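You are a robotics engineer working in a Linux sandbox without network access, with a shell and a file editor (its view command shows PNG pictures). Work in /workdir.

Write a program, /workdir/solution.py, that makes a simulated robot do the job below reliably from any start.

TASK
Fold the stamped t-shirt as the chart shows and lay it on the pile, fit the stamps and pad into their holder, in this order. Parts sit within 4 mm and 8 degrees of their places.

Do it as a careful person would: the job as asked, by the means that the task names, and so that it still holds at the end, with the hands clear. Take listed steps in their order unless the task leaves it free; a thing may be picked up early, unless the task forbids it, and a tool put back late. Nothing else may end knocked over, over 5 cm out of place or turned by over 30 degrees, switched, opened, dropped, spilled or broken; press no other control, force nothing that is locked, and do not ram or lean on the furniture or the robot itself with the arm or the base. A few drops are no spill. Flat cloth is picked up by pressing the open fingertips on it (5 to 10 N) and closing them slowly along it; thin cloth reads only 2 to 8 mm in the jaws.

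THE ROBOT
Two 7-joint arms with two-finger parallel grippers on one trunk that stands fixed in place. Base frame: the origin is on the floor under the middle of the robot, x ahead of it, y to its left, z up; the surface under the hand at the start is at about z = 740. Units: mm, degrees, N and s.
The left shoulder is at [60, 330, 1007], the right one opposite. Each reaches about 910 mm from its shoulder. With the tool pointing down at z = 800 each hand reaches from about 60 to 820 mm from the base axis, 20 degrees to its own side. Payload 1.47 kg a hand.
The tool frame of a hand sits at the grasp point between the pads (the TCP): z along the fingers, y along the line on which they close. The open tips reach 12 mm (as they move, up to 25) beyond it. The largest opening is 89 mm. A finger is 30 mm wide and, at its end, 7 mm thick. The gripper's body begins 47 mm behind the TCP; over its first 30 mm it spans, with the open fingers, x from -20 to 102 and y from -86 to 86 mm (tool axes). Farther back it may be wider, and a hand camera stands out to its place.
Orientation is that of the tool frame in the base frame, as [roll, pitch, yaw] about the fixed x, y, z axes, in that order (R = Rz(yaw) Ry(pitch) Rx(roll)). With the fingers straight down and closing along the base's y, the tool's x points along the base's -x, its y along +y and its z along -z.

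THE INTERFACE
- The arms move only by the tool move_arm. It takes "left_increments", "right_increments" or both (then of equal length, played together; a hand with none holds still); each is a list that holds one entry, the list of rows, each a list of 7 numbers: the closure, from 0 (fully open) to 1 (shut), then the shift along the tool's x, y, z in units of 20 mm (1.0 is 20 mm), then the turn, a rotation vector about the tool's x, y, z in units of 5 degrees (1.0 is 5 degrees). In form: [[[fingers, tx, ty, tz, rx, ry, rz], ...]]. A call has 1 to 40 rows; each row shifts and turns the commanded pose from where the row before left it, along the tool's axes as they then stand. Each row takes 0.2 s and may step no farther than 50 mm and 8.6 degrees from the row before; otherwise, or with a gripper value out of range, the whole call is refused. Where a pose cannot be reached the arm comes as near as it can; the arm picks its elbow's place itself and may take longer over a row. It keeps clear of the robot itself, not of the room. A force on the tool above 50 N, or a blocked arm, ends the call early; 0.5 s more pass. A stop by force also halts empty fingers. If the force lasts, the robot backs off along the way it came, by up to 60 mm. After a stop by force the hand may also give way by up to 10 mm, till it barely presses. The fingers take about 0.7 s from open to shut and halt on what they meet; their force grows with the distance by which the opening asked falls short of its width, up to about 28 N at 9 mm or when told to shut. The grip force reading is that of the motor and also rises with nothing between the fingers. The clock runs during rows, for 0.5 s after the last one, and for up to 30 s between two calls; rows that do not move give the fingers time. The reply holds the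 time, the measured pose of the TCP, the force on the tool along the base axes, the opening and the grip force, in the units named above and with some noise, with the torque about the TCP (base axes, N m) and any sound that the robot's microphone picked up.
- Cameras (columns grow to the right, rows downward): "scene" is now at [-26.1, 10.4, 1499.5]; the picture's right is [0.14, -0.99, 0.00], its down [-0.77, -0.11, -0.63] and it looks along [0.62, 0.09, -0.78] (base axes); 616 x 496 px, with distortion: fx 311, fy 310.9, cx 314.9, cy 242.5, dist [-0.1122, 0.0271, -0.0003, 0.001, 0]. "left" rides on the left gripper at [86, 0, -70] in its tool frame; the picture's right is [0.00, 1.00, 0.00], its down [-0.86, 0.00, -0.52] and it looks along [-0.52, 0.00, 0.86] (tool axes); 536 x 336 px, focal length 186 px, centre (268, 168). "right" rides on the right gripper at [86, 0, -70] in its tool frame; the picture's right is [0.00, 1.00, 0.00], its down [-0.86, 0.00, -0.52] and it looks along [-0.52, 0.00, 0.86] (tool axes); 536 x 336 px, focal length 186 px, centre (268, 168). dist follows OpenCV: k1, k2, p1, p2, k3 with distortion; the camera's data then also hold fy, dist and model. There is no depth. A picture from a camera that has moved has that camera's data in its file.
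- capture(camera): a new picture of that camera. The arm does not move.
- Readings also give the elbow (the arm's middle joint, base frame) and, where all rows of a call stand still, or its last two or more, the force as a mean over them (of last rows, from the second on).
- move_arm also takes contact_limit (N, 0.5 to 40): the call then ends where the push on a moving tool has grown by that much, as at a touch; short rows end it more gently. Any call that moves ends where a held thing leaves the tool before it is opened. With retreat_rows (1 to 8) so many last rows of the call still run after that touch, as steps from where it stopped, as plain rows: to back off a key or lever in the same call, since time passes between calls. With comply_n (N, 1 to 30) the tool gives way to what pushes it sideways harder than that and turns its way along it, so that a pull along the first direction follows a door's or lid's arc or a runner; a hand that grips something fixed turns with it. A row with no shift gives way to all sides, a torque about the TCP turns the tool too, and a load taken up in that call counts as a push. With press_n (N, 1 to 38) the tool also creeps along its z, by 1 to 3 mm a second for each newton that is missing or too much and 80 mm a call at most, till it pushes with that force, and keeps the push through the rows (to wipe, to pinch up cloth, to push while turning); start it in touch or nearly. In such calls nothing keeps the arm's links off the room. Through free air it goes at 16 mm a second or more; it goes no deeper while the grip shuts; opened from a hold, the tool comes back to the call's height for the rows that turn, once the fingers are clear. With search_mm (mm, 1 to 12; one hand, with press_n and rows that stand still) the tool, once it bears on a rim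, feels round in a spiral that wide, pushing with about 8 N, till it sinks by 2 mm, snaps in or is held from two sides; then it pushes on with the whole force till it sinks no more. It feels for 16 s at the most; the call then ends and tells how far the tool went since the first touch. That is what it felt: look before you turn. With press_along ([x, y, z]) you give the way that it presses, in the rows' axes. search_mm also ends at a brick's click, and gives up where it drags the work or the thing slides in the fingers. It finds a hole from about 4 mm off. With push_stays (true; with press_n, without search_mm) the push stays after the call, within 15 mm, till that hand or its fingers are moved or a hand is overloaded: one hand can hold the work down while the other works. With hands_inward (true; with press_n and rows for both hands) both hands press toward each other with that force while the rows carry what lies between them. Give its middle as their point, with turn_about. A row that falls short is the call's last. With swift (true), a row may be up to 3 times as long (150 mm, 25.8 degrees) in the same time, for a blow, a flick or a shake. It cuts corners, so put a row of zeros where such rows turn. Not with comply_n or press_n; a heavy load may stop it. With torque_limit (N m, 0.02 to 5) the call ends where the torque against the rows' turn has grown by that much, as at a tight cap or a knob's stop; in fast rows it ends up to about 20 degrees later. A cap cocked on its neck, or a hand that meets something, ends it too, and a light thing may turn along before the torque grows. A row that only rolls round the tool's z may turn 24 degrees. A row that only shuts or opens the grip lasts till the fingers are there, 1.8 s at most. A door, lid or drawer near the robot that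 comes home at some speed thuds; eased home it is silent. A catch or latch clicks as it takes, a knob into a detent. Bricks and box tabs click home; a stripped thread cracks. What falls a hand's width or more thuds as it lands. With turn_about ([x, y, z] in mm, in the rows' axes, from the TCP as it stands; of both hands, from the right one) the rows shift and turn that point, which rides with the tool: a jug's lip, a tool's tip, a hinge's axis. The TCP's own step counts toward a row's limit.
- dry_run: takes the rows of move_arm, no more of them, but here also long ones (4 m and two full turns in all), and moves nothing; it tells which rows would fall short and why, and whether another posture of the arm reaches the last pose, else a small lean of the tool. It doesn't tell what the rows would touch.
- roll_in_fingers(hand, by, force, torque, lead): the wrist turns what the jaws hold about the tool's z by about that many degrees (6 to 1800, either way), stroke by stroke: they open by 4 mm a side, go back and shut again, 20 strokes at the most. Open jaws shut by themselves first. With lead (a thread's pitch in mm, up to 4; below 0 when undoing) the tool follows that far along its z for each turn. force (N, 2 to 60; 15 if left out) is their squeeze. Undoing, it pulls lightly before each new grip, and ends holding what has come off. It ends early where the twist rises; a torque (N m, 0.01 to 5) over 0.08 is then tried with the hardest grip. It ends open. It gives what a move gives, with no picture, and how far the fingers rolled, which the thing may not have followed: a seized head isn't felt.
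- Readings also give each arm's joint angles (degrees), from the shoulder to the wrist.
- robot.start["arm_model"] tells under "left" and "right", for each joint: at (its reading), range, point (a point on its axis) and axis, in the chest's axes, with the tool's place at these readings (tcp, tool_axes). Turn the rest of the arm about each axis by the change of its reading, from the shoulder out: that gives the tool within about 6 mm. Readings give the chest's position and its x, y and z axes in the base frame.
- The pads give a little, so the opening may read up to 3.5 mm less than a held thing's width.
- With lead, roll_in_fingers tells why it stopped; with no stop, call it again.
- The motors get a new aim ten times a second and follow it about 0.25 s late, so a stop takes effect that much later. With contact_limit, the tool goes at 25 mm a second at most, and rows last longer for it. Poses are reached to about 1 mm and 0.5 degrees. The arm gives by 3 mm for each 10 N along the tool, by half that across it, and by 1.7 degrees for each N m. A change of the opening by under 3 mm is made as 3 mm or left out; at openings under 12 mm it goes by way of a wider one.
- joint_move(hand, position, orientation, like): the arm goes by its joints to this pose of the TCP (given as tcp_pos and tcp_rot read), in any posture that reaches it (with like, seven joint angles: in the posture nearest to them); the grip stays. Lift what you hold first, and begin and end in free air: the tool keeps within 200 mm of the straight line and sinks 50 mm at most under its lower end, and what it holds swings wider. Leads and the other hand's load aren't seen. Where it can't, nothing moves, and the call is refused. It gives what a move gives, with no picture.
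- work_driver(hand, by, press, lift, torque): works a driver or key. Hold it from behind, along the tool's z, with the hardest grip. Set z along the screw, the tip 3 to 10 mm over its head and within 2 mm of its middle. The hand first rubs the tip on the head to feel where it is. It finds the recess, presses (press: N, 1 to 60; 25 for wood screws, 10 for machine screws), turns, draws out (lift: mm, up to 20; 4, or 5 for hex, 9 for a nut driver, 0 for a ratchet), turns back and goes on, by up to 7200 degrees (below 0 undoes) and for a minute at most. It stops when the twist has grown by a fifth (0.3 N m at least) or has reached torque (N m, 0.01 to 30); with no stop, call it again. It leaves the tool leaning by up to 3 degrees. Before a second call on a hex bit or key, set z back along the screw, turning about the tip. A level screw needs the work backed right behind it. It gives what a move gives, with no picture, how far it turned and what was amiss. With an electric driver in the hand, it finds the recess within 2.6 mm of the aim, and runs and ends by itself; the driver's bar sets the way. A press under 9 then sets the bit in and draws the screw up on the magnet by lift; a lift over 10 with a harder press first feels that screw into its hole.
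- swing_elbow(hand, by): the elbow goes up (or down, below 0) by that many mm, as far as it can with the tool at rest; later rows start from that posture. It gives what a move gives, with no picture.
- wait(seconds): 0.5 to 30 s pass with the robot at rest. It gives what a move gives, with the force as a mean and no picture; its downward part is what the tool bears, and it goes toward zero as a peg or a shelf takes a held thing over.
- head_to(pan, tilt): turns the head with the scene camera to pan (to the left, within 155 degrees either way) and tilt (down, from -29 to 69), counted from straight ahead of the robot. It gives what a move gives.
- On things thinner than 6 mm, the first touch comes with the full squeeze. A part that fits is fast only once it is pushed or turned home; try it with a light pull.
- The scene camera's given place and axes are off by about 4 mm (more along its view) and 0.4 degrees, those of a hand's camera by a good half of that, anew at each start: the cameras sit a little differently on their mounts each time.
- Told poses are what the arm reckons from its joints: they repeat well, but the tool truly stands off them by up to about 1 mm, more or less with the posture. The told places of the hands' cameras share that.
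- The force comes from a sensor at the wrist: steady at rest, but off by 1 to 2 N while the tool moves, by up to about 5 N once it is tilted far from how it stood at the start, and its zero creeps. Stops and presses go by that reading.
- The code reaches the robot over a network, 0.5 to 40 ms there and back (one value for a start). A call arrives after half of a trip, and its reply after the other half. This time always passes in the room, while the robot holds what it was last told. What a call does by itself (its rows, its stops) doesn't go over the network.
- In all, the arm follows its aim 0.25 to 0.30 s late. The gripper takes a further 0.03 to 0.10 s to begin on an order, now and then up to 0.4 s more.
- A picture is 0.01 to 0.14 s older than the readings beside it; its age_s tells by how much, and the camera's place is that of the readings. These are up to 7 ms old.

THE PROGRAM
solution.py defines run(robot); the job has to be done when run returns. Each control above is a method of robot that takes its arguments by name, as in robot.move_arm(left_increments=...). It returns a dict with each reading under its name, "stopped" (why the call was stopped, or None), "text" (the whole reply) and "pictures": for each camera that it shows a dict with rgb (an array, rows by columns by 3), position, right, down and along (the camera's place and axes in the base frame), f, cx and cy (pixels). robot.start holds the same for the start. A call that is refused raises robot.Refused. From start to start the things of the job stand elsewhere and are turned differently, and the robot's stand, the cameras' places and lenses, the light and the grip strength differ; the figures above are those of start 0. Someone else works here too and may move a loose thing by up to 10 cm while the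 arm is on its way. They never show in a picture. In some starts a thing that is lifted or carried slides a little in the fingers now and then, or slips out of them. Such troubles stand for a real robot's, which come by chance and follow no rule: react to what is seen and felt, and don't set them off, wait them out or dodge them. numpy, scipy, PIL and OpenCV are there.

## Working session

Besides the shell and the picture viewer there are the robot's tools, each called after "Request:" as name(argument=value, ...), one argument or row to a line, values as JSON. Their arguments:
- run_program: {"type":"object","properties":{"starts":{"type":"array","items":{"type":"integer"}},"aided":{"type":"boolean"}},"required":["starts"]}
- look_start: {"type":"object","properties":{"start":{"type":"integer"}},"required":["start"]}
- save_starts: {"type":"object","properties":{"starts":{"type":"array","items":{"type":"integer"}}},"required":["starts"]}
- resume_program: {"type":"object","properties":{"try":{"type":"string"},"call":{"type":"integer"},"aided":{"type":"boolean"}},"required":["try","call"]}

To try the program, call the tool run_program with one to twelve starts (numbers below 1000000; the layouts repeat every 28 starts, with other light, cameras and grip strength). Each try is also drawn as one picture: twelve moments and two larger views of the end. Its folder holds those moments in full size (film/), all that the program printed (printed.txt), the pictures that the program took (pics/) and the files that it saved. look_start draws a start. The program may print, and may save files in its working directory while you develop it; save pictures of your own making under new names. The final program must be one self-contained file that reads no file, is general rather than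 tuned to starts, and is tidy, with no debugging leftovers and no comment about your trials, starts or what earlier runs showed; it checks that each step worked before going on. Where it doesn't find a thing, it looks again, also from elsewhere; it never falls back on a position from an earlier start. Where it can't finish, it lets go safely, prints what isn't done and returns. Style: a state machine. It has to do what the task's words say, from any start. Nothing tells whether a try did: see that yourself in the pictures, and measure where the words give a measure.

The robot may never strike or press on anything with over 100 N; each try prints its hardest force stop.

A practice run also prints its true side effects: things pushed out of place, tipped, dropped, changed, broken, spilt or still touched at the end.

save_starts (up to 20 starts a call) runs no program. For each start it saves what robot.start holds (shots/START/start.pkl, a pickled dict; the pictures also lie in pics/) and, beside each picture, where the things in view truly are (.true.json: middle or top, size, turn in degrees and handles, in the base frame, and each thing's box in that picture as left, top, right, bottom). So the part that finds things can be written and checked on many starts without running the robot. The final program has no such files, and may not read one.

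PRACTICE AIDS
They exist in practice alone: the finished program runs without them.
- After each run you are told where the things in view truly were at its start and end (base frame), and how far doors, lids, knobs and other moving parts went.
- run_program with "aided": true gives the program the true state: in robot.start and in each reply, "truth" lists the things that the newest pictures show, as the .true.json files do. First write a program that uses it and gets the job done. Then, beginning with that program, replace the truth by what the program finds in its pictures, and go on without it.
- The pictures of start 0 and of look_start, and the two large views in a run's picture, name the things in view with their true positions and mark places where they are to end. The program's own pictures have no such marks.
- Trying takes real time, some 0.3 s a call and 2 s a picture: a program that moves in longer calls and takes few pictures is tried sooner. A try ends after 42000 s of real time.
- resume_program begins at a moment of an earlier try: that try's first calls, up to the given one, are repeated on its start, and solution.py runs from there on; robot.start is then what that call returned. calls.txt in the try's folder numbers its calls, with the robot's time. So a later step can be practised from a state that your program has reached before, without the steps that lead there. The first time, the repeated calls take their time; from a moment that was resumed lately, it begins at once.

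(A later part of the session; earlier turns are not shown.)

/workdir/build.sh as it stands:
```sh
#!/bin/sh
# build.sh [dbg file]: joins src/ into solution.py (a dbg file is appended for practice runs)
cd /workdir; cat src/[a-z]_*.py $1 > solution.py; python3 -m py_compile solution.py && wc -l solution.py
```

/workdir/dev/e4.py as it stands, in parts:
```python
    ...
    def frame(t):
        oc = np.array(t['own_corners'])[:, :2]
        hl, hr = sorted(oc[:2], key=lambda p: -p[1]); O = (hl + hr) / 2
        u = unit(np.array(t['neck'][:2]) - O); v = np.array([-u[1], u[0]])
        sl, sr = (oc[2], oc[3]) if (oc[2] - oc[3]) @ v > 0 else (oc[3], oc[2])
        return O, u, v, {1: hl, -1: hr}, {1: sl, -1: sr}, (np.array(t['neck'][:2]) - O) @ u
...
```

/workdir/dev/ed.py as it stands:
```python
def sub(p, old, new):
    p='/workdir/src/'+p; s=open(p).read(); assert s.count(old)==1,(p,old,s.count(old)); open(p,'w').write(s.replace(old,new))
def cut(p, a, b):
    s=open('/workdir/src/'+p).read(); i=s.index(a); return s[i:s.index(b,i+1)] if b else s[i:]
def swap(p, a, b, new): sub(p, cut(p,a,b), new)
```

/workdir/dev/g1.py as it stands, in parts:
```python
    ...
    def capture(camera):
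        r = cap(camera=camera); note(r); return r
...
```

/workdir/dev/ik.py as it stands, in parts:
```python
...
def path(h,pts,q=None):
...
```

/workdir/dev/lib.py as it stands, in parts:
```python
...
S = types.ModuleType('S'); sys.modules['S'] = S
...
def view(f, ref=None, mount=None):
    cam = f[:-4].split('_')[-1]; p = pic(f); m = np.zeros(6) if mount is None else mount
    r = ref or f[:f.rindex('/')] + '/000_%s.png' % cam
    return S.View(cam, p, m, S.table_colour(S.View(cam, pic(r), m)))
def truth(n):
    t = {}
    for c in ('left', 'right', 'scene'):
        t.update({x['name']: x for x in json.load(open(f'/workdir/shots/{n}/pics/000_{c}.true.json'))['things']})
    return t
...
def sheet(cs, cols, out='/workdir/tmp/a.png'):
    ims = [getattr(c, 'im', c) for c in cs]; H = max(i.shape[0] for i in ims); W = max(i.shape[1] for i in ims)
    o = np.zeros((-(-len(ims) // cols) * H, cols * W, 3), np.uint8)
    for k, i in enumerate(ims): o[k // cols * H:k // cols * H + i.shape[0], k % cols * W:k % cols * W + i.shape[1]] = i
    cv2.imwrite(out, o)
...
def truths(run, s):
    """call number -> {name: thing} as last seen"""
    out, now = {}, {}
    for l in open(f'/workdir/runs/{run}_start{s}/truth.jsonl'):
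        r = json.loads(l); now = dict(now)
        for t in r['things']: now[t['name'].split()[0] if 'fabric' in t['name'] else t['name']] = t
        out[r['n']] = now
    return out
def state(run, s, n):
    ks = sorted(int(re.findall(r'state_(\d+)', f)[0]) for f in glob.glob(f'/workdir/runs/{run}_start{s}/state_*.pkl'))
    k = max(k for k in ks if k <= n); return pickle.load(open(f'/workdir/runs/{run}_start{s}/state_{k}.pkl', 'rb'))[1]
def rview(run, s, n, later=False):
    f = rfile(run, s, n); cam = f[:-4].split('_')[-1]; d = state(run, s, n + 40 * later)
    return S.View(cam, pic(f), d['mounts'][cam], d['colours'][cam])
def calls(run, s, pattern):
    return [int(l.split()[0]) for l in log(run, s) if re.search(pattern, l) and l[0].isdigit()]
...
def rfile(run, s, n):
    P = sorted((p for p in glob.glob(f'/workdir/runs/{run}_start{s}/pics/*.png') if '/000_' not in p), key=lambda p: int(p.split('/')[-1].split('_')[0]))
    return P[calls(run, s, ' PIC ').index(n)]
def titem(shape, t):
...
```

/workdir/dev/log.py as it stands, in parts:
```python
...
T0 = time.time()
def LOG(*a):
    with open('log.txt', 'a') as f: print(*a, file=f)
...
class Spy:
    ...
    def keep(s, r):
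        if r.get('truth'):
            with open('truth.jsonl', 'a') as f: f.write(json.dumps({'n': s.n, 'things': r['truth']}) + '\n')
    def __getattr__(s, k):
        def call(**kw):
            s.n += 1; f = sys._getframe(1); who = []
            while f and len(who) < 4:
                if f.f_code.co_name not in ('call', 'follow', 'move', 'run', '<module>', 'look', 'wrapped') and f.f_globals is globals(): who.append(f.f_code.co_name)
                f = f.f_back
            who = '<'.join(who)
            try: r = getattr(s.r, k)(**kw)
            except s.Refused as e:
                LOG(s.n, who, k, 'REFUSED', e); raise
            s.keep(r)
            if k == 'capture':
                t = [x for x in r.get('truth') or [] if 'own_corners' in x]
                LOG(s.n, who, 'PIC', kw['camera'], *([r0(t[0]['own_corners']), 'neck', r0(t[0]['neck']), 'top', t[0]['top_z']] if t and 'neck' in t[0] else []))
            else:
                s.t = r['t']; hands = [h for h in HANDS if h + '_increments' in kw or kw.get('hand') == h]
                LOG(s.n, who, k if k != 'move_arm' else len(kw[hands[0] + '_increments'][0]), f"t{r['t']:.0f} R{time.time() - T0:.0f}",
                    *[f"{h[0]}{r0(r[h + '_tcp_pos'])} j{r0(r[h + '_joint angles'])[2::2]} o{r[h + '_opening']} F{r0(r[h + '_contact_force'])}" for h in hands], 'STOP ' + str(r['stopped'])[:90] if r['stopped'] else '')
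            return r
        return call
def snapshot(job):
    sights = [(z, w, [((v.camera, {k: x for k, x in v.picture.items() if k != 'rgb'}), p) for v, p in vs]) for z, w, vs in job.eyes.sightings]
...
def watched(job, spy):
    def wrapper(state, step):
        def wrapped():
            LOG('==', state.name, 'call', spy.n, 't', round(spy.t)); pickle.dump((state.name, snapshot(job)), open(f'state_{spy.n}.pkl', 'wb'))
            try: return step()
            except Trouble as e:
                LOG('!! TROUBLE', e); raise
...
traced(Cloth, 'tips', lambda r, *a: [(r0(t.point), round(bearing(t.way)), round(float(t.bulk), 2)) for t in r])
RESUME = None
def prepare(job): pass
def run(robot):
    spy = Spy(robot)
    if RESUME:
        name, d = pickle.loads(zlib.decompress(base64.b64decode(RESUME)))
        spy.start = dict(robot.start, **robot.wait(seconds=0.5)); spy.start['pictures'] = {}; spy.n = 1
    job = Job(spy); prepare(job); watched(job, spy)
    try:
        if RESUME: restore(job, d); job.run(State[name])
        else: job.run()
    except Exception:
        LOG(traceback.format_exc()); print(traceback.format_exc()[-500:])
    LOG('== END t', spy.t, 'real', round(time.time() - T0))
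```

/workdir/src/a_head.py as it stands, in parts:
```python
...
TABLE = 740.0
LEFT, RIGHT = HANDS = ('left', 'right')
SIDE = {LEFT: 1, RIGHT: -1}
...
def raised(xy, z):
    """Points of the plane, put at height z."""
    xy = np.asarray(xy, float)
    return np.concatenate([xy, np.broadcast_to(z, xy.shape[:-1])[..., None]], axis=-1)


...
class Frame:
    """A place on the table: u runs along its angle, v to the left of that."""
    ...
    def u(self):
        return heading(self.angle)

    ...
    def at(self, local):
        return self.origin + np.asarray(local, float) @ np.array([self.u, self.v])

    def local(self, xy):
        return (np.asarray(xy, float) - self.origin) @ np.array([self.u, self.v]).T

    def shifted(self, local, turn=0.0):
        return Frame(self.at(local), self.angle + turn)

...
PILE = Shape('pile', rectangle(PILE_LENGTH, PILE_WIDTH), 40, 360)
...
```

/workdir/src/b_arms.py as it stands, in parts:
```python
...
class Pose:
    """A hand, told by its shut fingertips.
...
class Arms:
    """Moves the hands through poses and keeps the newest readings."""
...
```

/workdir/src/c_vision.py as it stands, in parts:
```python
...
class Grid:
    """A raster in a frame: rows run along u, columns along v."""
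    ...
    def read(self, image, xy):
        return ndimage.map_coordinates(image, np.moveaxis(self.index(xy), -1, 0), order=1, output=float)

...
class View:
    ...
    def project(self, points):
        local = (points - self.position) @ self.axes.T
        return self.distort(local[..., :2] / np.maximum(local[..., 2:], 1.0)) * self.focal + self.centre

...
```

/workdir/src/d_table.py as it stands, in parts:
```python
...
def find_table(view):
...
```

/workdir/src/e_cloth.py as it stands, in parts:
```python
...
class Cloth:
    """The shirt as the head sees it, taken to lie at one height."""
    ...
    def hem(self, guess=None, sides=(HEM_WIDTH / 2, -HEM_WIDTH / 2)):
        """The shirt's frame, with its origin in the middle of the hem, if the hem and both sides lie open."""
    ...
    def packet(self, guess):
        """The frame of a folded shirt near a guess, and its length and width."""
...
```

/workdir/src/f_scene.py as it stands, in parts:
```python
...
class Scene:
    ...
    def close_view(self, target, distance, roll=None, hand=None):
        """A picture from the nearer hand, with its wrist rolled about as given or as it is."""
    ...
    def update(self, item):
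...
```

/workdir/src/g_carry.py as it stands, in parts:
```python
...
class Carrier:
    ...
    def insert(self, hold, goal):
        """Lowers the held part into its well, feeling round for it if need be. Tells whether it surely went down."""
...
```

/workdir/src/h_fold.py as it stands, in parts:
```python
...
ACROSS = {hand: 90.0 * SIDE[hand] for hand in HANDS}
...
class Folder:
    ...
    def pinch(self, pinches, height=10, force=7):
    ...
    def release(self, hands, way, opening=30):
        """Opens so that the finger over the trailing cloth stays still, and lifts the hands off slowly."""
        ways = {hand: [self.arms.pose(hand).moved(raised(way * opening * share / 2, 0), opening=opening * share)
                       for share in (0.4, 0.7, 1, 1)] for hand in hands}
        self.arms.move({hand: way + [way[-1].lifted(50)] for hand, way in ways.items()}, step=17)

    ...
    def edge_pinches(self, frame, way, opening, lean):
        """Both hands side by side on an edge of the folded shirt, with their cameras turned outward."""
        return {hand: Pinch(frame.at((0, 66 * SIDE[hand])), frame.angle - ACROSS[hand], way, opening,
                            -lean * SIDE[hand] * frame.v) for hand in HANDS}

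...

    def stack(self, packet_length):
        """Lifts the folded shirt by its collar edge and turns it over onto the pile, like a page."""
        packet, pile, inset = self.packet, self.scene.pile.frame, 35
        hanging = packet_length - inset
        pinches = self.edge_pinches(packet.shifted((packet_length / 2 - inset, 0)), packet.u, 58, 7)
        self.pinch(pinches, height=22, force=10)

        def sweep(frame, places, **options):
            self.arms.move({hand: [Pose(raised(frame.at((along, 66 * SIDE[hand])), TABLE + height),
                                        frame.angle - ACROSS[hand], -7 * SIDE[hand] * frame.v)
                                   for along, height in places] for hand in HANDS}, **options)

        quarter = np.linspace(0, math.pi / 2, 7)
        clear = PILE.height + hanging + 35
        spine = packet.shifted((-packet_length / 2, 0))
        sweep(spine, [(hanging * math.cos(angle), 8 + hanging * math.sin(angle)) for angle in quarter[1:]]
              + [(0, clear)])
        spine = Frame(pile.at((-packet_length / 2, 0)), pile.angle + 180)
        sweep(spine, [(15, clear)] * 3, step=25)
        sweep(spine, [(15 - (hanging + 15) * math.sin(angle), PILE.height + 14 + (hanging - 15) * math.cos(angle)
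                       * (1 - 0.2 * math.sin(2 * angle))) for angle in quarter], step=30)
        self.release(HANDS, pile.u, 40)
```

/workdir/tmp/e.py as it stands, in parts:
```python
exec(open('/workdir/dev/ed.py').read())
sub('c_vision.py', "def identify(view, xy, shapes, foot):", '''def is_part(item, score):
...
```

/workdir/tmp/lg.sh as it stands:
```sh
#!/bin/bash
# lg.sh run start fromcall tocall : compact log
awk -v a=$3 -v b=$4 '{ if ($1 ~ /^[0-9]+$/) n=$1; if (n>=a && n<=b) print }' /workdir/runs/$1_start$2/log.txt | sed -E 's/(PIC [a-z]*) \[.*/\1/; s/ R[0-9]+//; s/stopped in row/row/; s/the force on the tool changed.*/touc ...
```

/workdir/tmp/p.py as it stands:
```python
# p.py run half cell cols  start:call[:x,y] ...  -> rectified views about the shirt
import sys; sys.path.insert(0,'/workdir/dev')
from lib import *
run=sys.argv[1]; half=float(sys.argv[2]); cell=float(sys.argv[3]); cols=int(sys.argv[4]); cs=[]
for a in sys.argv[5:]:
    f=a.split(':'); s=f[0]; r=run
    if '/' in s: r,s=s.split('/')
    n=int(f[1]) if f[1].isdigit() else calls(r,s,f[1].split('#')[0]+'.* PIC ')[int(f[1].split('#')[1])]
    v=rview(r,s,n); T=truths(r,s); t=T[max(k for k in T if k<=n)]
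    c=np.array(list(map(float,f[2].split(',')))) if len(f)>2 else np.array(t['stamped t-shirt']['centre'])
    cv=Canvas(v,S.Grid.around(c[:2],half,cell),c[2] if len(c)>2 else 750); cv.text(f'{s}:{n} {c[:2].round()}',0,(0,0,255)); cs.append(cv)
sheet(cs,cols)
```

View /workdir/tmp/a.png

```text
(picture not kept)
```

```bash
cd /workdir; tmp/lg.sh 014 339 118 134 190; echo; tmp/lg.sh 014 360 171 182 190; echo; grep -E '^==|!!' runs/014_start338/log.txt; grep -h 'survey (' runs/014_start*/log.txt | cut -c1-120
```

```text
118 look_toward PIC scene
  .. hem (395.8,-56.7,-1.9)
== FOLD_SIDES call 118 t 212
119 look_toward PIC scene
  .. hem (395.9,-56.8,-1.8)
120 travel<pinch 15 t216 l[746, 108, 832] j[42, -41, -150] o40.4 F[0, 1, -1] r[420, 94, 830] j[43, -28, 70] o40.0 F[1, 0, 0] 
121 pinch 2 t216 l[743, 105, 774] j[41, -42, -148] o40.4 F[0, 0, 1] r[421, 94, 774] j[38, -32, 73] o40.0 F[1, 0, 1] 
122 pinch 10 t219 l[746, 90, 768] j[40, -42, -148] o4.4 F[-1, 2, 7] r[421, 78, 768] j[38, -32, 72] o2.8 F[0, 2, 7] 
123 fold_side<fold_sides 8 t221 l[733, -38, 773] j[39, -44, -137] o4.4 F[0, 0, 2] r[416, -9, 774] j[40, -28, 64] o2.8 F[0, 0, 2] 
124 release 7 t223 l[731, -53, 820] j[40, -44, -136] o30.4 F[0, 0, 0] r[415, -25, 824] j[48, -20, 57] o30.0 F[0, 0, 0] 
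== FOLD_SIDES call 124 t 223
125 travel<rest 16 t228 l[171, 730, 906] j[19, 3, -122] o30.4 F[0, 0, 0] r[173, -729, 906] j[-10, -1, 44] o30.0 F[0, 0, 0] 
126 look_toward PIC scene
  .. hem (389.9,-57.1,-1.9)
127 travel<pinch 16 t232 l[411, -208, 832] j[38, -31, 71] o40.4 F[0, 0, 0] r[729, -282, 833] j[3, -3, 175] o40.0 F[0, 0, 0] 
128 pinch 2 t234 l[412, -208, 774] j[35, -33, 73] o40.4 F[0, 0, 0] r[729, -281, 772] j[2, -2, 175] o40.0 F[0, 0, 0] 
129 pinch 10 t236 l[414, -193, 767] j[35, -33, 72] o2.4 F[0, -1, 6] r[732, -264, 768] j[2, -2, 175] o2.8 F[-1, -1, 7] 
130 fold_side<fold_sides 8 t239 l[414, -108, 774] j[36, -31, 69] o2.4 F[0, 0, 1] r[734, -57, 774] j[1, -1, 175] o2.8 F[1, 0, 6] 
131 release 7 t241 l[415, -92, 823] j[41, -27, 66] o29.6 F[0, 0, 0] r[733, -44, 822] j[1, -1, 174] o30.0 F[0, 0, 1] 
== FOLD_SIDES call 131 t 241
132 travel<rest 15 t241 l[415, -92, 830] j[42, -27, 66] o29.6 F[0, 0, 0] r[732, -43, 871] j[1, -1, 174] o30.0 F[0, 0, -2] 
!! TROUBLE the left hand fell short
133 let_go 3 t242 l[414, -92, 851] j[43, -25, 64] o29.6 F[0, 0, 0] r[733, -43, 876] j[1, -1, 174] o30.0 F[0, 0, 0] 
134 let_go 3 t244 l[415, -93, 851] j[43, -25, 64] o59.6 F[0, 0, 0] r[733, -43, 876] j[0, -1, 174] o60.0 F[0, 0, 0] 
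== FOLD_SIDES call 134 t 244

171 rest joint_move t338 r[172, -731, 902] j[-2, 0, 120] o30.4 F[0, 0, 1] 
172 look_toward PIC scene
  .. hem (287.0,-120.2,1.4)
== FOLD_HEM call 172 t 338
173 travel<pinch 14 t341 l[287, -50, 837] j[50, 9, 141] o39.7 F[0, -1, -1] r[290, -192, 838] j[33, 42, 82] o40.3 F[0, 0, 1] 
174 pinch 2 t342 l[287, -49, 778] j[40, -9, 153] o39.7 F[0, 0, 0] r[292, -190, 778] j[36, 51, 75] o40.3 F[0, 0, 0] 
175 pinch 10 t345 l[306, -53, 771] j[36, -12, 153] o3.2 F[-2, 0, 8] r[308, -188, 770] j[36, 49, 75] o2.9 F[-2, 0, 8] 
176 fold_hem<fold_hem 23 t349 l[226, -49, 773] j[41, -8, 160] o3.2 F[0, 0, -1] r[236, -193, 776] j[-57, -45, 141] o2.9 F[0, 0, 0] 
!! TROUBLE the left hand fell short
177 let_go 1 t350 l[226, -49, 773] j[41, -8, 160] o19.2 F[0, 0, -1] 
178 let_go 1 t350 r[236, -193, 776] j[-57, -45, 141] o18.9 F[0, 0, 0] 
179 let_go 6 t352 l[226, -49, 875] j[49, 27, 136] o19.2 F[0, 0, -1] r[235, -193, 873] j[-40, -31, 143] o18.9 F[0, 0, 1] 
180 let_go 3 t354 l[226, -49, 874] j[49, 27, 136] o60.5 F[0, 0, -1] r[236, -193, 873] j[-40, -31, 143] o60.0 F[0, 0, 0] 
== FOLD_HEM call 180 t 354
181 travel<pinch 3 t355 l[288, -49, 838] j[48, 9, 141] o40.3 F[0, -1, -1] r[291, -191, 839] j[-54, -36, 138] o40.0 F[0, 0, 1] 
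182 pinch 2 t356 l[287, -49, 778] j[39, -8, 152] o40.3 F[0, 0, -1] r[291, -191, 778] j[-69, -39, 136] o40.0 F[0, 0, 1] 

== SURVEY call 0 t 0
== CLEAR call 29 t 47
== CLEAR call 43 t 70
== CLEAR call 56 t 87
!! TROUBLE stopped in row 6 (left hand): the held thing left the tool; the commanded pose is now the measured one
== CLEAR call 66 t 102
== CLEAR call 138 t 197
== CLEAR call 205 t 293
== OPEN_OUT call 254 t 353
  .. survey ([352, 596, 846, 12], 'holder(729.9,254.3,-21.7)', 'pile(529.4,-399.7,-20.7)', ['hexagon(568.6,126.2,25.6)',
  .. survey ([260, 496, 707, -60], 'holder(604.2,97.5,141.5)', 'pile(483.2,-474.5,16.9)', ['square(447.5,-6.4,-33.1)', '
  .. survey ([356, 512, 807, -60], 'holder(655.3,265.1,137.4)', 'pile(621.8,-529.0,5.0)', ['hexagon(667.1,100.1,-10.9)',
  .. survey ([400, 444, 847, -60], 'holder(704.9,223.8,90.8)', 'pile(578.9,-650.5,16.9)', ['ink(563.2,191.1,-16.7)', 'he
  .. survey ([304, 552, 766, -60], 'holder(524.4,109.2,151.7)', 'pile(502.1,-505.4,10.1)', ['square(458.3,256.1,1.5)', '
  .. survey ([296, 348, 743, -60], 'holder(695.9,37.7,121.3)', 'pile(483.7,-616.6,8.6)', ['square(508.0,54.8,11.4)', 'in
  .. survey ([304, 560, 761, -60], 'holder(682.2,264.2,255.3)', 'pile(526.8,-560.5,29.4)', ['square(495.5,125.3,-3.8)', 
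  .. survey ([300, 156, 730, -109], 'holder(685.9,-180.0,31.0)', 'pile(487.6,-843.8,31.2)', ['square(501.1,-178.0,-5.6)'
  .. survey ([256, 504, 689, -60], 'holder(661.6,246.5,198.7)', 'pile(445.4,-602.5,9.7)', ['ink(491.5,275.1,-29.6)', 'ob
```

```bash
cd /workdir; cat > tmp/lay.py <<'EOF'
import sys; sys.path.insert(0,'/workdir/dev')
from lib import *
for n in range(28):
    t=truth(n); v=view(f'/workdir/shots/{n}/pics/000_scene.png'); tb=S.find_table(v)
    ch=t.get('folding chart'); p=t.get('folded t-shirt'); sh=t.get('stamped t-shirt')
    print(n, tb and (round(tb.front), round(tb.left)), 'chart', ch and (np.round(ch['centre'][:2]).astype(int).tolist(), round(ch['yaw']+90)), 'foot-front', ch and tb and round(ch['centre'][0]-93-tb.front), 'pile', p and (np.round(p['centre'][:2]).astype(int).tolist(), round(p['yaw']+90)), 'heap', sh and np.round(sh['centre'][:2]).astype(int).tolist())
EOF
python3 tmp/lay.py; cat dev/ik.py | head -60
```

```text
0 (348, 596) chart None foot-front None pile None heap [640, -99]
1 (252, 516) chart ([797, -275], -2) foot-front 452 pile ([493, -465], 13) heap [570, -185]
2 (352, 504) chart None foot-front None pile None heap [570, -195]
3 (392, 460) chart None foot-front None pile None heap [629, -202]
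4 (292, 156) chart None foot-front None pile None heap [604, -591]
5 (300, 544) chart None foot-front None pile None heap [583, -172]
6 (356, 496) chart None foot-front None pile None heap [585, -134]
7 (348, 64) chart None foot-front None pile None heap [654, -648]
8 (196, 556) chart None foot-front None pile None heap [400, -165]
9 (288, 544) chart None foot-front None pile None heap [598, -203]
10 (316, 460) chart None foot-front None pile None heap [540, -232]
11 (348, 500) chart None foot-front None pile None heap [631, -130]
12 (252, 500) chart None foot-front None pile None heap [551, -147]
13 (348, 400) chart ([927, -319], -2) foot-front 486 pile ([620, -644], 12) heap [647, -322]
14 (288, 348) chart ([840, -367], -11) foot-front 459 pile ([494, -609], 5) heap [572, -430]
15 (240, 492) chart None foot-front None pile None heap [455, -224]
16 (248, 492) chart ([793, -196], 2) foot-front 452 pile None heap [474, -188]
17 (344, 404) chart None foot-front None pile None heap [549, -266]
18 (300, 560) chart ([864, -94], 6) foot-front 471 pile None heap [615, -123]
19 (344, 404) chart None foot-front None pile None heap [535, -327]
20 (200, 540) chart ([716, -263], 2) foot-front 423 pile ([387, -398], 24) heap [512, -183]
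21 (204, 551) chart None foot-front None pile None heap [479, -81]
22 (304, 452) chart ([847, -360], -11) foot-front 450 pile ([513, -531], 7) heap [561, -195]
23 (304, 556) chart None foot-front None pile None heap [532, -147]
24 (300, 164) chart None foot-front None pile None heap [529, -539]
25 (300, 360) chart None foot-front None pile ([550, -640], -1) heap [615, -352]
26 (252, 500) chart None foot-front None pile None heap [537, -199]
27 (348, 260) chart None foot-front None pile None heap [648, -466]
import numpy as np, pickle
from scipy.spatial.transform import Rotation as Rot
M = pickle.load(open('/workdir/shots/0/start.pkl','rb'))['arm_model']
def fk(h,q):
    m=M[h]; R=np.eye(3); t=np.zeros(3); J=[]; 
    for a,p,q0,qi in zip(m['axis'],m['point'],m['at'],q):
        a=np.array(a)/np.linalg.norm(a); p=np.array(p)+[0,0,1007]
        J.append((R@a,R@p+t))
        Ri=Rot.from_rotvec(a*np.radians(qi-q0)).as_matrix()
        t=R@(p-Ri@p)+t; R=R@Ri
    P=R@(np.array(m['tcp'])+[0,0,1007])+t
    return P,R@np.array(m['tool_axes']).T,J
def ik(h,p,R,q):
    q=np.array(q,float); lo,hi=np.array(M[h]['range']).T
    for i in range(60):
        P,Q,J=fk(h,q)
        e=np.r_[(p-P)/300,Rot.from_matrix(R@Q.T).as_rotvec()]
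        if np.linalg.norm(e)<1e-3: break
        A=np.array([np.r_[np.cross(a,P-o)/300,a] for a,o in J]).T
        dq=np.degrees(A.T@np.linalg.solve(A@A.T+1e-3*np.eye(6),e))
        dq*=min(1,8/abs(dq).max())
        q=np.clip(q+dq,lo,hi)
    return q,np.linalg.norm(p-P),np.degrees(np.linalg.norm(e[3:]))
def path(h,pts,q=None):
    q=np.array(M[h]['at']) if q is None else q
    P,Q,_=fk(h,q)
    for p,R in pts:
        p=np.array(p,float); w=Rot.from_matrix(Q.T@R).as_rotvec(); worst=0
        for s in np.linspace(0,1,15)[1:]:
            q,a,b=ik(h,P+(p-P)*s,Q@Rot.from_rotvec(w*s).as_matrix(),q); worst=max(worst,a)
        P,Q=p,R
        J=fk(h,q)[2]
        print(h,p,'err %.1f %.1f worst %.1f'%(a,b,worst),q.round(),'elbow',J[3][1].round(),'wrist',J[5][1].round())
    return q
```

```bash
cd /workdir; sed -n '1,3p;159,164p' runs/014_start336/calls.txt | cut -c1-200; for s in 336 337 341 350 354 362; do grep -E '^== (FOLD_HEM|FETCH_PILE|STACK)' runs/014_start$s/log.txt | head -4 | awk '{printf "%s:%s ", $2,$4}'; grep -E 'sight_pile|packet' runs/014_start$s/log.txt | head -3 | tr '\n' ' '; echo; done
```

```text
1 3.0 s move_arm
2 5.3 s joint_move
3 6.4 s head_to
159 297.1 s move_arm
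160 299.0 s move_arm
161 299.0 s capture
162 301.1 s move_arm
163 301.1 s capture
164 304.4 s move_arm
FOLD_HEM:146 FETCH_PILE:153 FETCH_PILE:159 STACK:161 154 travel<close_view<sight_pile<fetch_pile 8 t284 R3731 r[529, -402, 1038] j[37, 1, 89] o88.8 F[0, 0, 0]  155 close_view<sight_pile<fetch_pile PIC right [[621, -38, 757], [625, 40, 754], [558, 70, 752], [555, -58, 750]] neck [643, 18, 742] top 776.0   .. sight_pile pile(530.6,-399.9,-21.3) 
FOLD_HEM:118 FETCH_PILE:123 FETCH_PILE:130 STACK:132 124 travel<rest<close_view<sight_pile 14 t249 R3685 l[168, 728, 900] j[-13, -1, 121] o29.4 F[0, 0, -1]  125 travel<close_view<sight_pile<fetch_pile 8 t251 R3689 r[482, -478, 1038] j[-1, 0, 90] o88.7 F[0, 0, 0]  126 close_view<sight_pile<fetch_pile PIC right [[596, -90, 752], [598, -26, 761], [555, -43, 753], [535, -57, 771]] neck [634, -72, 742] top 781.0 
FOLD_HEM:100 FETCH_PILE:105 FETCH_PILE:113 STACK:115 106 travel<rest<close_view<sight_pile 15 t226 R3696 l[171, 730, 905] j[-1, 0, 120] o29.7 F[0, 0, 0]  107 travel<close_view<sight_pile<fetch_pile 9 t228 R3701 r[502, -508, 1038] j[6, 0, 89] o88.8 F[0, 0, 0]  108 close_view<sight_pile<fetch_pile PIC right [[609, -96, 758], [607, -19, 757], [535, -46, 766], [531, -103, 751]] neck [650, -68, 742] top 781.0 
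FOLD_HEM:153 FETCH_PILE:158 FETCH_PILE:166 STACK:168 159 travel<rest<close_view<sight_pile 15 t309 R3686 l[173, 731, 902] j[-5, 0, 120] o30.1 F[0, 0, 0]  160 travel<close_view<sight_pile<fetch_pile 10 t312 R3692 r[482, -619, 1039] j[-7, 1, 89] o88.7 F[0, 0, 0]  161 close_view<sight_pile<fetch_pile PIC right [[609, -105, 760], [616, -36, 757], [553, -27, 756], [554, -114, 758]] neck [644, -55, 742] top 779.0 
FOLD_HEM:125 FETCH_PILE:130 FETCH_PILE:137 STACK:139 131 travel<rest<close_view<sight_pile 15 t256 R3692 l[168, 730, 905] j[-10, -1, 121] o30.0 F[0, 0, 0]  132 travel<close_view<sight_pile<fetch_pile 9 t258 R3697 r[526, -563, 1038] j[4, -1, 90] o88.8 F[0, 0, 0]  133 close_view<sight_pile<fetch_pile PIC right [[618, -89, 750], [617, -24, 747], [565, 4, 749], [561, -35, 760]] neck [648, -51, 742] top 779.0 
FOLD_HEM:126 FETCH_PILE:131 FETCH_PILE:139 STACK:141 132 travel<rest<close_view<sight_pile 14 t244 R3679 l[167, 729, 905] j[-4, 0, 120] o29.6 F[0, 0, 0]  133 travel<close_view<sight_pile<fetch_pile 10 t247 R3684 r[445, -607, 1038] j[-39, 0, 90] o88.4 F[0, 0, 0]  134 close_view<sight_pile<fetch_pile PIC right [[587, -111, 766], [540, -11, 765], [522, -8, 749], [499, -102, 754]] neck [611, -53, 742] top 786.0 
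```

```bash
cd /workdir; cat > dev/mkresume.py <<'EOF'
# mkresume.py run:start:call[:statecall] ... -> tmp/resume.py (states keyed by robot time)
import sys, zlib, base64
out={}
for a in sys.argv[1:]:
    f=a.split(':'); d=f'/workdir/runs/{f[0]}_start{f[1]}/'
    t=float([l for l in open(d+'calls.txt') if l.split()[0]==f[2]][0].split()[1])
    out[t]=base64.b64encode(zlib.compress(open(d+f'state_{f[-1]}.pkl','rb').read(),9)).decode()
open('/workdir/tmp/resume.py','w').write('\nRESUME = %r\n'%out); print({k:len(v) for k,v in out.items()})
EOF
python3 - <<'EOF'
p='/workdir/dev/log.py'; s=open(p).read()
s=s.replace("""        name, d = pickle.loads(zlib.decompress(base64.b64decode(RESUME)))
        spy.start = dict(robot.start, **robot.wait(seconds=0.5)); spy.start['pictures'] = {}; spy.n = 1
""","""        name, d = pickle.loads(zlib.decompress(base64.b64decode(RESUME[min(RESUME, key=lambda t: abs(t - robot.start['t']))])))
        spy.start = dict(robot.start); spy.start.update(robot.wait(seconds=0.5)); spy.start['pictures'] = {}; spy.n = 1; robot.start = spy.start if False else robot.start
""".replace("; robot.start = spy.start if False else robot.start",""))
s=s.replace("""            try: return step()
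""","""            if state.name in STOP or time.time() - T0 > CAP or job.visits[state] > MOST.get(state.name, 99): finish(job); raise Enough
            try: return step()
""")
s=s.replace("RESUME = None\n","RESUME = None; STOP = (); CAP = 7000; MOST = {}\nclass Enough(Exception): pass\ndef finish(job): pass\n")
s=s.replace("    except Exception:\n        LOG(traceback","    except Enough: pass\n    except Exception:\n        LOG(traceback")
s=s.replace("""'STOP ' + str(r['stopped'])[:90] if r['stopped'] else '')
""","""'STOP ' + str(r['stopped'])[:90] if r['stopped'] else '')
                if 'short' in r['text'] or 'reach' in r['text'] or 'near as' in r['text']: LOG('  ..', [l[:300] for l in r['text'].split('\\n') if 'short' in l or 'reach' in l or 'near as' in l])
""")
s=s.replace("            s.keep(r)\n","            if k == 'dry_run':\n                LOG(s.n, who, 'DRY', r['text'][:300].replace('\\n', ' ')); return r\n            s.keep(r)\n")
open(p,'w').write(s)
exec(open('/workdir/dev/ed.py').read())
swap('h_fold.py','    def stack(self',None,'''    def stack(self, packet_length):
        """Lifts the folded shirt by its fold and lays it the other side up on the pile."""
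        spine, pile = self.packet.shifted((-packet_length / 2, 0)), self.scene.pile.frame
        self.pinch(self.edge_pinches(spine.shifted((22, 0)), -spine.u, 46, 7), height=22, force=8)

        def sweep(frame, places, **options):
            self.arms.move({hand: [Pose(raised(frame.at((along, 66 * SIDE[hand])), TABLE + height),
                                        frame.angle - ACROSS[hand], -7 * SIDE[hand] * frame.v)
                                   for along, height in places] for hand in HANDS}, **options)

        sweep(spine, [(20, 60), (30, packet_length + 40)], step=30)
        edge = Frame(pile.at((packet_length / 2, 0)), pile.angle + 180)
        top = PILE.height
        sweep(edge, [(-45, top + packet_length + 10), (-45, top + packet_length - 25)], step=30)
        sweep(edge, [(60, top + packet_length - 65), (150, top + 70), (packet_length - 12, top + 14)], step=25)
        self.release(HANDS, edge.u, 36)


''')
EOF
cat > dev/x1.py <<'EOF'

STOP = ('RETURN_PILE',); MOST = {'STACK': 1}
_move = Arms.move
def move(self, ways, **o):
    _move(self, ways, **o)
    if sys._getframe(1).f_code.co_name == 'sweep':
        for c in ('scene', 'right'): self.robot.capture(camera=c)
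Arms.move = move
def finish(job):
    job.scene.close_view(job.scene.pile.top, 300, hand=RIGHT)
EOF
python3 dev/mkresume.py 014:336:161 014:337:132 014:341:115 014:350:168 014:354:139 014:362:141; ./build.sh "dev/log.py tmp/resume.py dev/x1.py"
```

```text
{299.0: 4128, 266.6: 4848, 244.1: 4592, 328.9: 4804, 275.6: 4060, 267.0: 4368}
1837 solution.py
```

Request:
resume_program(
  try="014_start336",
  call=161,
  aided=true,
)

```text
start 336: the program ran to its end; ended at 327 s after 19 calls; force stops 0; side effects: shirt pile was pushed out of place; picture: runs/015_start336/film.png
truly, at the start (base frame, mm): stamped t-shirt middle [640.0, -99.0, 766.0], its own corners (two of the hem, then the upper outer ends) [[656.0, -109.0, 741.0], [634.0, -46.0, 741.0], [620.0, -6.0, 745.0], [689.0, -185.0, 741.0]], the middle of its top edge [663.0, 14.0, 741.0], 24% lying open; stamp holder middle [731.0, 253.0, 748.0], turned -22.0 degrees; round fabric stamp middle [444.0, 209.0, 754.0], turned 49.0 degrees; square fabric stamp middle [378.0, 183.0, 754.0], turned -101.0 degrees; hexagon fabric stamp middle [569.0, 125.0, 754.0], turned 145.0 degrees; oblong fabric stamp middle [471.0, 77.0, 754.0], turned 151.0 degrees; fabric ink pad middle [423.0, 300.0, 751.0], turned -80.0 degrees; folded t-shirt middle [529.0, -402.0, 771.0], turned -111.0 degrees; folded t-shirt middle [539.0, -398.0, 750.0], turned -114.0 degrees; folding chart middle [934.0, -119.0, 873.0], turned -93.0 degrees
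truly, at the end (base frame, mm): stamped t-shirt middle [486.0, -251.0, 794.0], its own corners (two of the hem, then the upper outer ends) [[410.0, -323.0, 796.0], [404.0, -213.0, 788.0], [422.0, -188.0, 798.0], [435.0, -323.0, 804.0]], the middle of its top edge [364.0, -240.0, 776.0], 31% lying open; stamp holder middle [725.0, 361.0, 748.0], turned 0.0 degrees; round fabric stamp middle [483.0, 374.0, 754.0], turned 49.0 degrees; square fabric stamp middle [516.0, 438.0, 754.0], turned -101.0 degrees; hexagon fabric stamp middle [563.0, 327.0, 754.0], turned 146.0 degrees; oblong fabric stamp middle [421.0, 424.0, 754.0], turned -119.0 degrees; fabric ink pad middle [404.0, 326.0, 751.0], turned -80.0 degrees; folded t-shirt middle [483.0, -254.0, 771.0], turned 90.0 degrees; folded t-shirt middle [469.0, -252.0, 750.0], turned 88.0 degrees
```

```bash
cd /workdir; ls runs | tail -3
```

```text
014_start360
014_start362
015_start336
```

```bash
cd /workdir; tmp/lg.sh 015 336 0 30; ls runs/015_start336/pics | grep png | tr '\n' ' '; cat > tmp/q.py <<'EOF'
# q.py run start scale cols calls... : raw pictures (scene cropped round the shirt)
import sys; sys.path.insert(0,'/workdir/dev')
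from lib import *
run,s,sc,cols=sys.argv[1],sys.argv[2],float(sys.argv[3]),int(sys.argv[4]); ims=[]; T=truths(run,s)
for n in (map(int,sys.argv[5:]) if sys.argv[5:] else calls(run,s,' PIC ')):
    v=rview(run,s,n); im=v.picture['rgb'][:,:,::-1]
    if v.camera=='scene':
        t=T[max(k for k in T if k<=n)]['stamped t-shirt']; u=v.project(np.array(t['centre'],float)); k=1.9
        im=cv2.warpAffine(im,np.array([[k,0,268-k*u[0]],[0,k,168-k*u[1]]]),(536,336),flags=cv2.INTER_CUBIC)
    im=cv2.resize(np.clip(im*(235/np.percentile(im,99.5)),0,255).astype(np.uint8),None,fx=sc,fy=sc,interpolation=cv2.INTER_AREA); cv2.putText(im,str(n),(4,14),0,0.5,(0,0,255),1); ims.append(im)
sheet(ims,cols)
EOF
python3 tmp/q.py 015 336 0.8 3
```

```text
== STACK call 1 t 299
2 travel<close_view 6 t302 r[535, 2, 1027] j[22, -8, 94] o88.8 F[0, 0, 1] 
3 close_view PIC right
  .. packet ('(532.3,11.6,-0.9)', [215, 187])
4 travel<pinch 12 t306 l[426, 83, 844] j[52, 3, 118] o46.3 F[0, 0, 0] r[423, -56, 846] j[20, 6, 122] o46.3 F[0, 0, 0] 
5 pinch 2 t307 l[425, 82, 785] j[44, -11, 129] o46.3 F[0, 0, 0] r[422, -55, 786] j[19, 2, 123] o46.3 F[0, 0, 1] 
6 pinch 10 t309 l[446, 80, 774] j[39, -15, 129] o6.0 F[-3, 1, 9] r[444, -54, 774] j[17, 1, 123] o6.0 F[-2, 0, 6] 
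7 sweep 9 t312 l[456, 81, 1015] j[46, 12, 112] o4.8 F[0, 0, 0] r[454, -56, 1015] j[18, 7, 120] o4.8 F[0, 1, 0] 
8 sweep PIC scene
9 sweep PIC right
10 sweep 12 t315 l[329, -188, 993] j[55, -20, 165] o4.8 F[0, -1, 0] r[331, -326, 994] j[-5, 4, 86] o4.8 F[0, 1, 0] 
11 sweep PIC scene
12 sweep PIC right
13 sweep 14 t319 l[576, -184, 818] j[39, -32, 146] o4.3 F[-2, 0, 2] r[579, -323, 819] j[-5, 13, 79] o5.3 F[-3, 1, 5] 
14 sweep PIC scene
15 sweep PIC right
16 release 7 t321 l[592, -183, 867] j[41, -34, 146] o35.5 F[0, 0, 0] r[595, -322, 867] j[-6, 11, 81] o36.5 F[0, 0, 0] 
== RETURN_PILE call 16 t 321
17 travel<rest 17 t325 l[168, 729, 904] j[9, 1, 119] o35.5 F[0, 0, 0] 
18 travel 5 t327 r[481, -249, 1000] j[-1, 0, 91] o88.3 F[0, 0, 1] 
19 close_view<finish PIC right
== END t 327.1 real 2565
196_right.png 199_right.png 205_scene.png 206_right.png 208_scene.png 209_right.png 211_scene.png 212_right.png 216_right.png 
```

View /workdir/tmp/a.png

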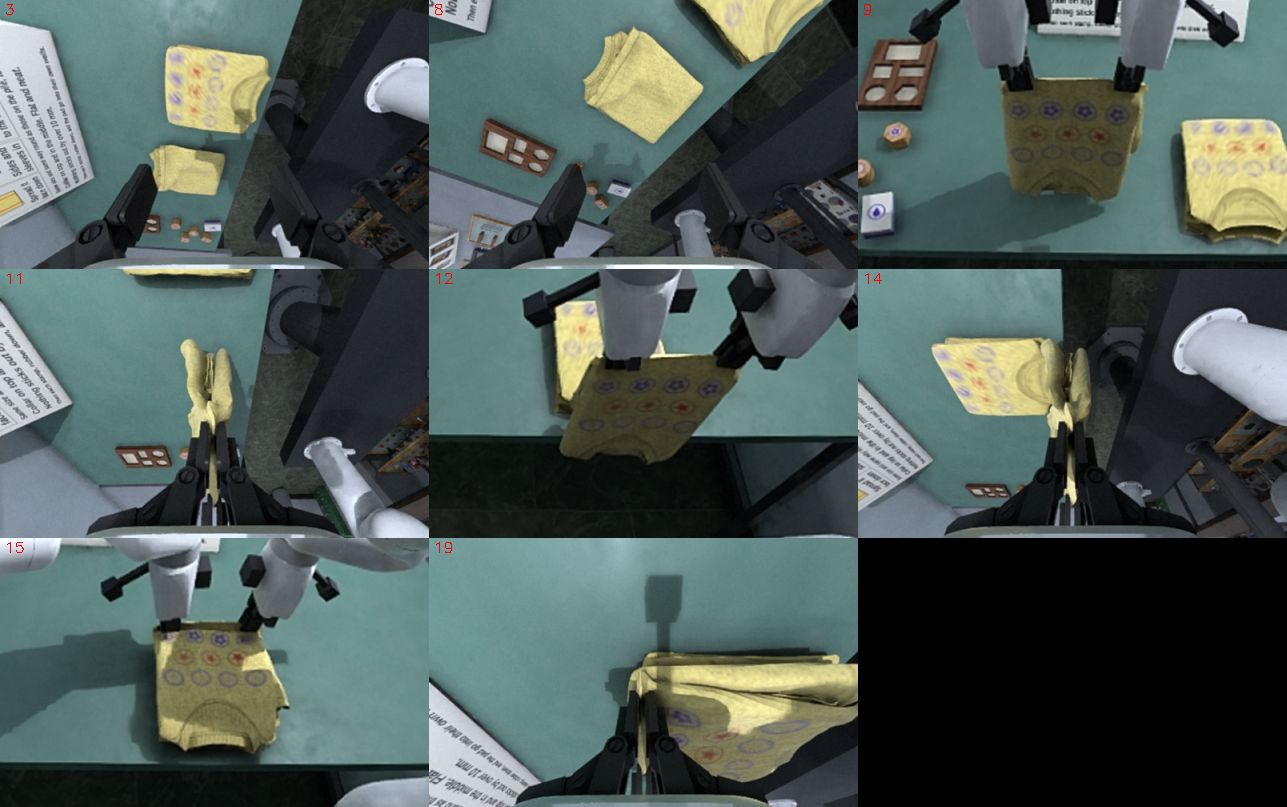

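```bash
cd /workdir; sed -i "s/    return P\[calls(run, s, ' PIC ').index(n)\]/    C = calls(run, s, ' PIC '); return P[C.index(n) + len(P) - len(C)]/" dev/lib.py; python3 tmp/p.py 015 170 0.7 2 336:3 336:19; tail -1 runs/015_start336/truth.jsonl | python3 -c "
import json,sys
for t in json.loads(sys.stdin.read())['things']:
    if 'shirt' in t['name']: print(t)"; grep -oE ' t[0-9]+ R[0-9]+' runs/015_start336/log.txt | tr '\n' ' '
```

```text
{'name': 'stamped t-shirt', 'centre': [486.0, -251.0, 794.0], 'corners': [[372.0, -153.0, 781.0], [364.0, -321.0, 786.0], [595.0, -340.0, 793.0], [582.0, -161.0, 800.0]], 'top_z': 815.0, 'own_corners': [[410.0, -323.0, 796.0], [404.0, -213.0, 788.0], [422.0, -188.0, 798.0], [435.0, -323.0, 804.0]], 'lies_open': 0.31, 'neck': [364.0, -240.0, 776.0]}
{'name': 'folded t-shirt', 'centre': [483.0, -254.0, 771.0], 'size': [189.0, 229.0, 21.0], 'yaw': 90.0, 'tilt': 0, 'foot_top_z': [761.0, 782.0]}
{'name': 'folded t-shirt', 'centre': [469.0, -252.0, 750.0], 'size': [189.0, 229.0, 21.0], 'yaw': 88.0, 'tilt': 0, 'foot_top_z': [738.0, 762.0]}
 t302 R2182  t306 R2191  t307 R2199  t309 R2265  t312 R2335  t315 R2402  t319 R2498  t321 R2551  t325 R2561  t327 R2564 
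```

View /workdir/tmp/a.png

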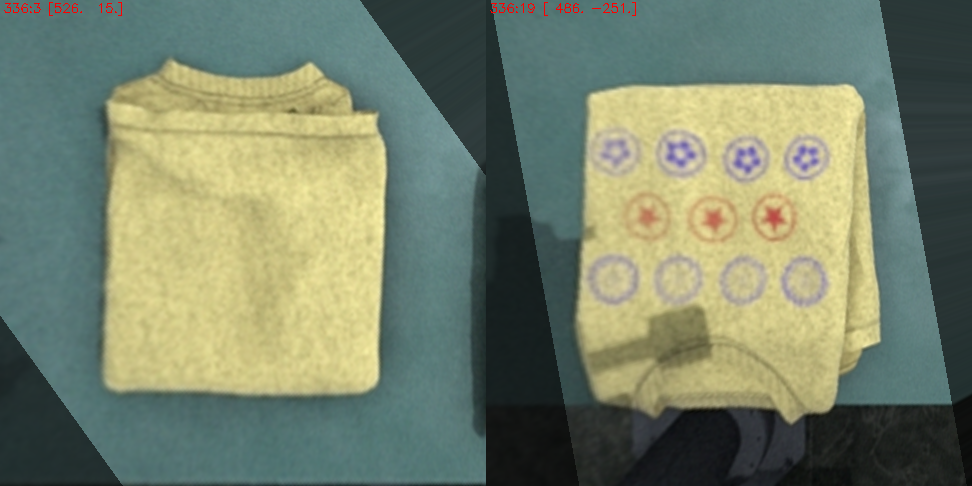

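```bash
cd /workdir; cat > tmp/t10.py <<'EOF'
import sys; sys.path.insert(0,'/workdir/dev')
from lib import *
run=sys.argv[1]
for s in sys.argv[2:]:
    ns=calls(run,s,'fold_sides.* PIC '); T=truths(run,s); hem=None
    for k,n in enumerate(ns[:3]):
        v=rview(run,s,n); d=state(run,s,n); 
        if hem is None: hem=S.Frame(*d['hem'])
        g=S.Grid((-60,-270),(500,270),1.5,hem); c=S.Cloth(v,g,745,np.ones(g.shape,bool))
        l=hem.local(c.points); t=T[max(k for k in T if k<=n)]['stamped t-shirt']
        e=[(round(l[abs(l[:,0]-a)<8,1].max()),round(l[abs(l[:,0]-a)<8,1].min())) for a in (20,100,200,300,375)]
        if k!=1: print(s,k,e,'ends',round(np.median([l[abs(l[:,1]-b)<3,0].min() for b in (-60,-30,0,30,60)])),round(l[:,0].max()),'neck',hem.local(t['neck'][:2]).round(),'hem',hem.local(np.array(t['own_corners'])[:2,:2]).round().tolist())
EOF
python3 tmp/t10.py 014 336 337 341 350 354 360 362
```

```text
336 0 [(160, -158), (160, -161), (160, -164), (205, -197), (195, -177)] ends -3 443 neck [424.  -8.] hem [[9.0, -154.0], [5.0, 157.0]]
336 2 [(92, -92), (94, -102), (91, -101), (87, -96), (84, -96)] ends 0 446 neck [428. -11.] hem [[6.0, -48.0], [13.0, 29.0]]
337 0 [(159, -159), (162, -162), (164, -162), (221, -210), (201, -177)] ends -3 437 neck [424.   1.] hem [[8.0, -160.0], [3.0, 150.0]]
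337 2 [(93, -88), (98, -87), (99, -85), (99, -84), (99, -81)] ends 1 444 neck [430.   7.] hem [[11.0, -35.0], [12.0, 28.0]]
341 0 [(158, -159), (160, -159), (162, -160), (208, -200), (195, -188)] ends -3 437 neck [424.   1.] hem [[7.0, -151.0], [6.0, 147.0]]
341 2 [(90, -96), (96, -101), (100, -99), (102, -93), (105, -90)] ends -8 435 neck [422.   2.] hem [[5.0, -40.0], [6.0, 27.0]]
350 0 [(160, -159), (160, -161), (162, -161), (195, -200), (198, -176)] ends -2 441 neck [426.  -1.] hem [[6.0, -159.0], [7.0, 150.0]]
350 2 [(90, -97), (91, -98), (88, -93), (87, -86), (87, -83)] ends -4 441 neck [428.   9.] hem [[5.0, -44.0], [3.0, 28.0]]
354 0 [(160, -161), (161, -161), (161, -163), (192, -210), (190, -183)] ends -2 436 neck [421.  -6.] hem [[0.0, -158.0], [1.0, 155.0]]
354 2 [(92, -93), (96, -92), (99, -94), (101, -93), (101, -93)] ends -7 437 neck [421.   6.] hem [[3.0, -33.0], [6.0, 31.0]]
360 0 [(159, -156), (162, -160), (162, -164), (198, -201), (195, -195)] ends 0 441 neck [430.   1.] hem [[9.0, -148.0], [10.0, 154.0]]
360 2 [(86, -107), (87, -105), (87, -102), (85, -95), (85, -95)] ends -3 438 neck [427.   9.] hem [[7.0, -49.0], [5.0, 30.0]]
362 0 [(146, -159), (164, -162), (162, -161), (198, -209), (182, -176)] ends -3 438 neck [421.  -4.] hem [[5.0, -150.0], [44.0, 123.0]]
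362 2 [(86, -78), (93, -84), (90, -89), (87, -87), (87, -83)] ends -3 434 neck [420.   2.] hem [[-3.0, -54.0], [42.0, 35.0]]
```

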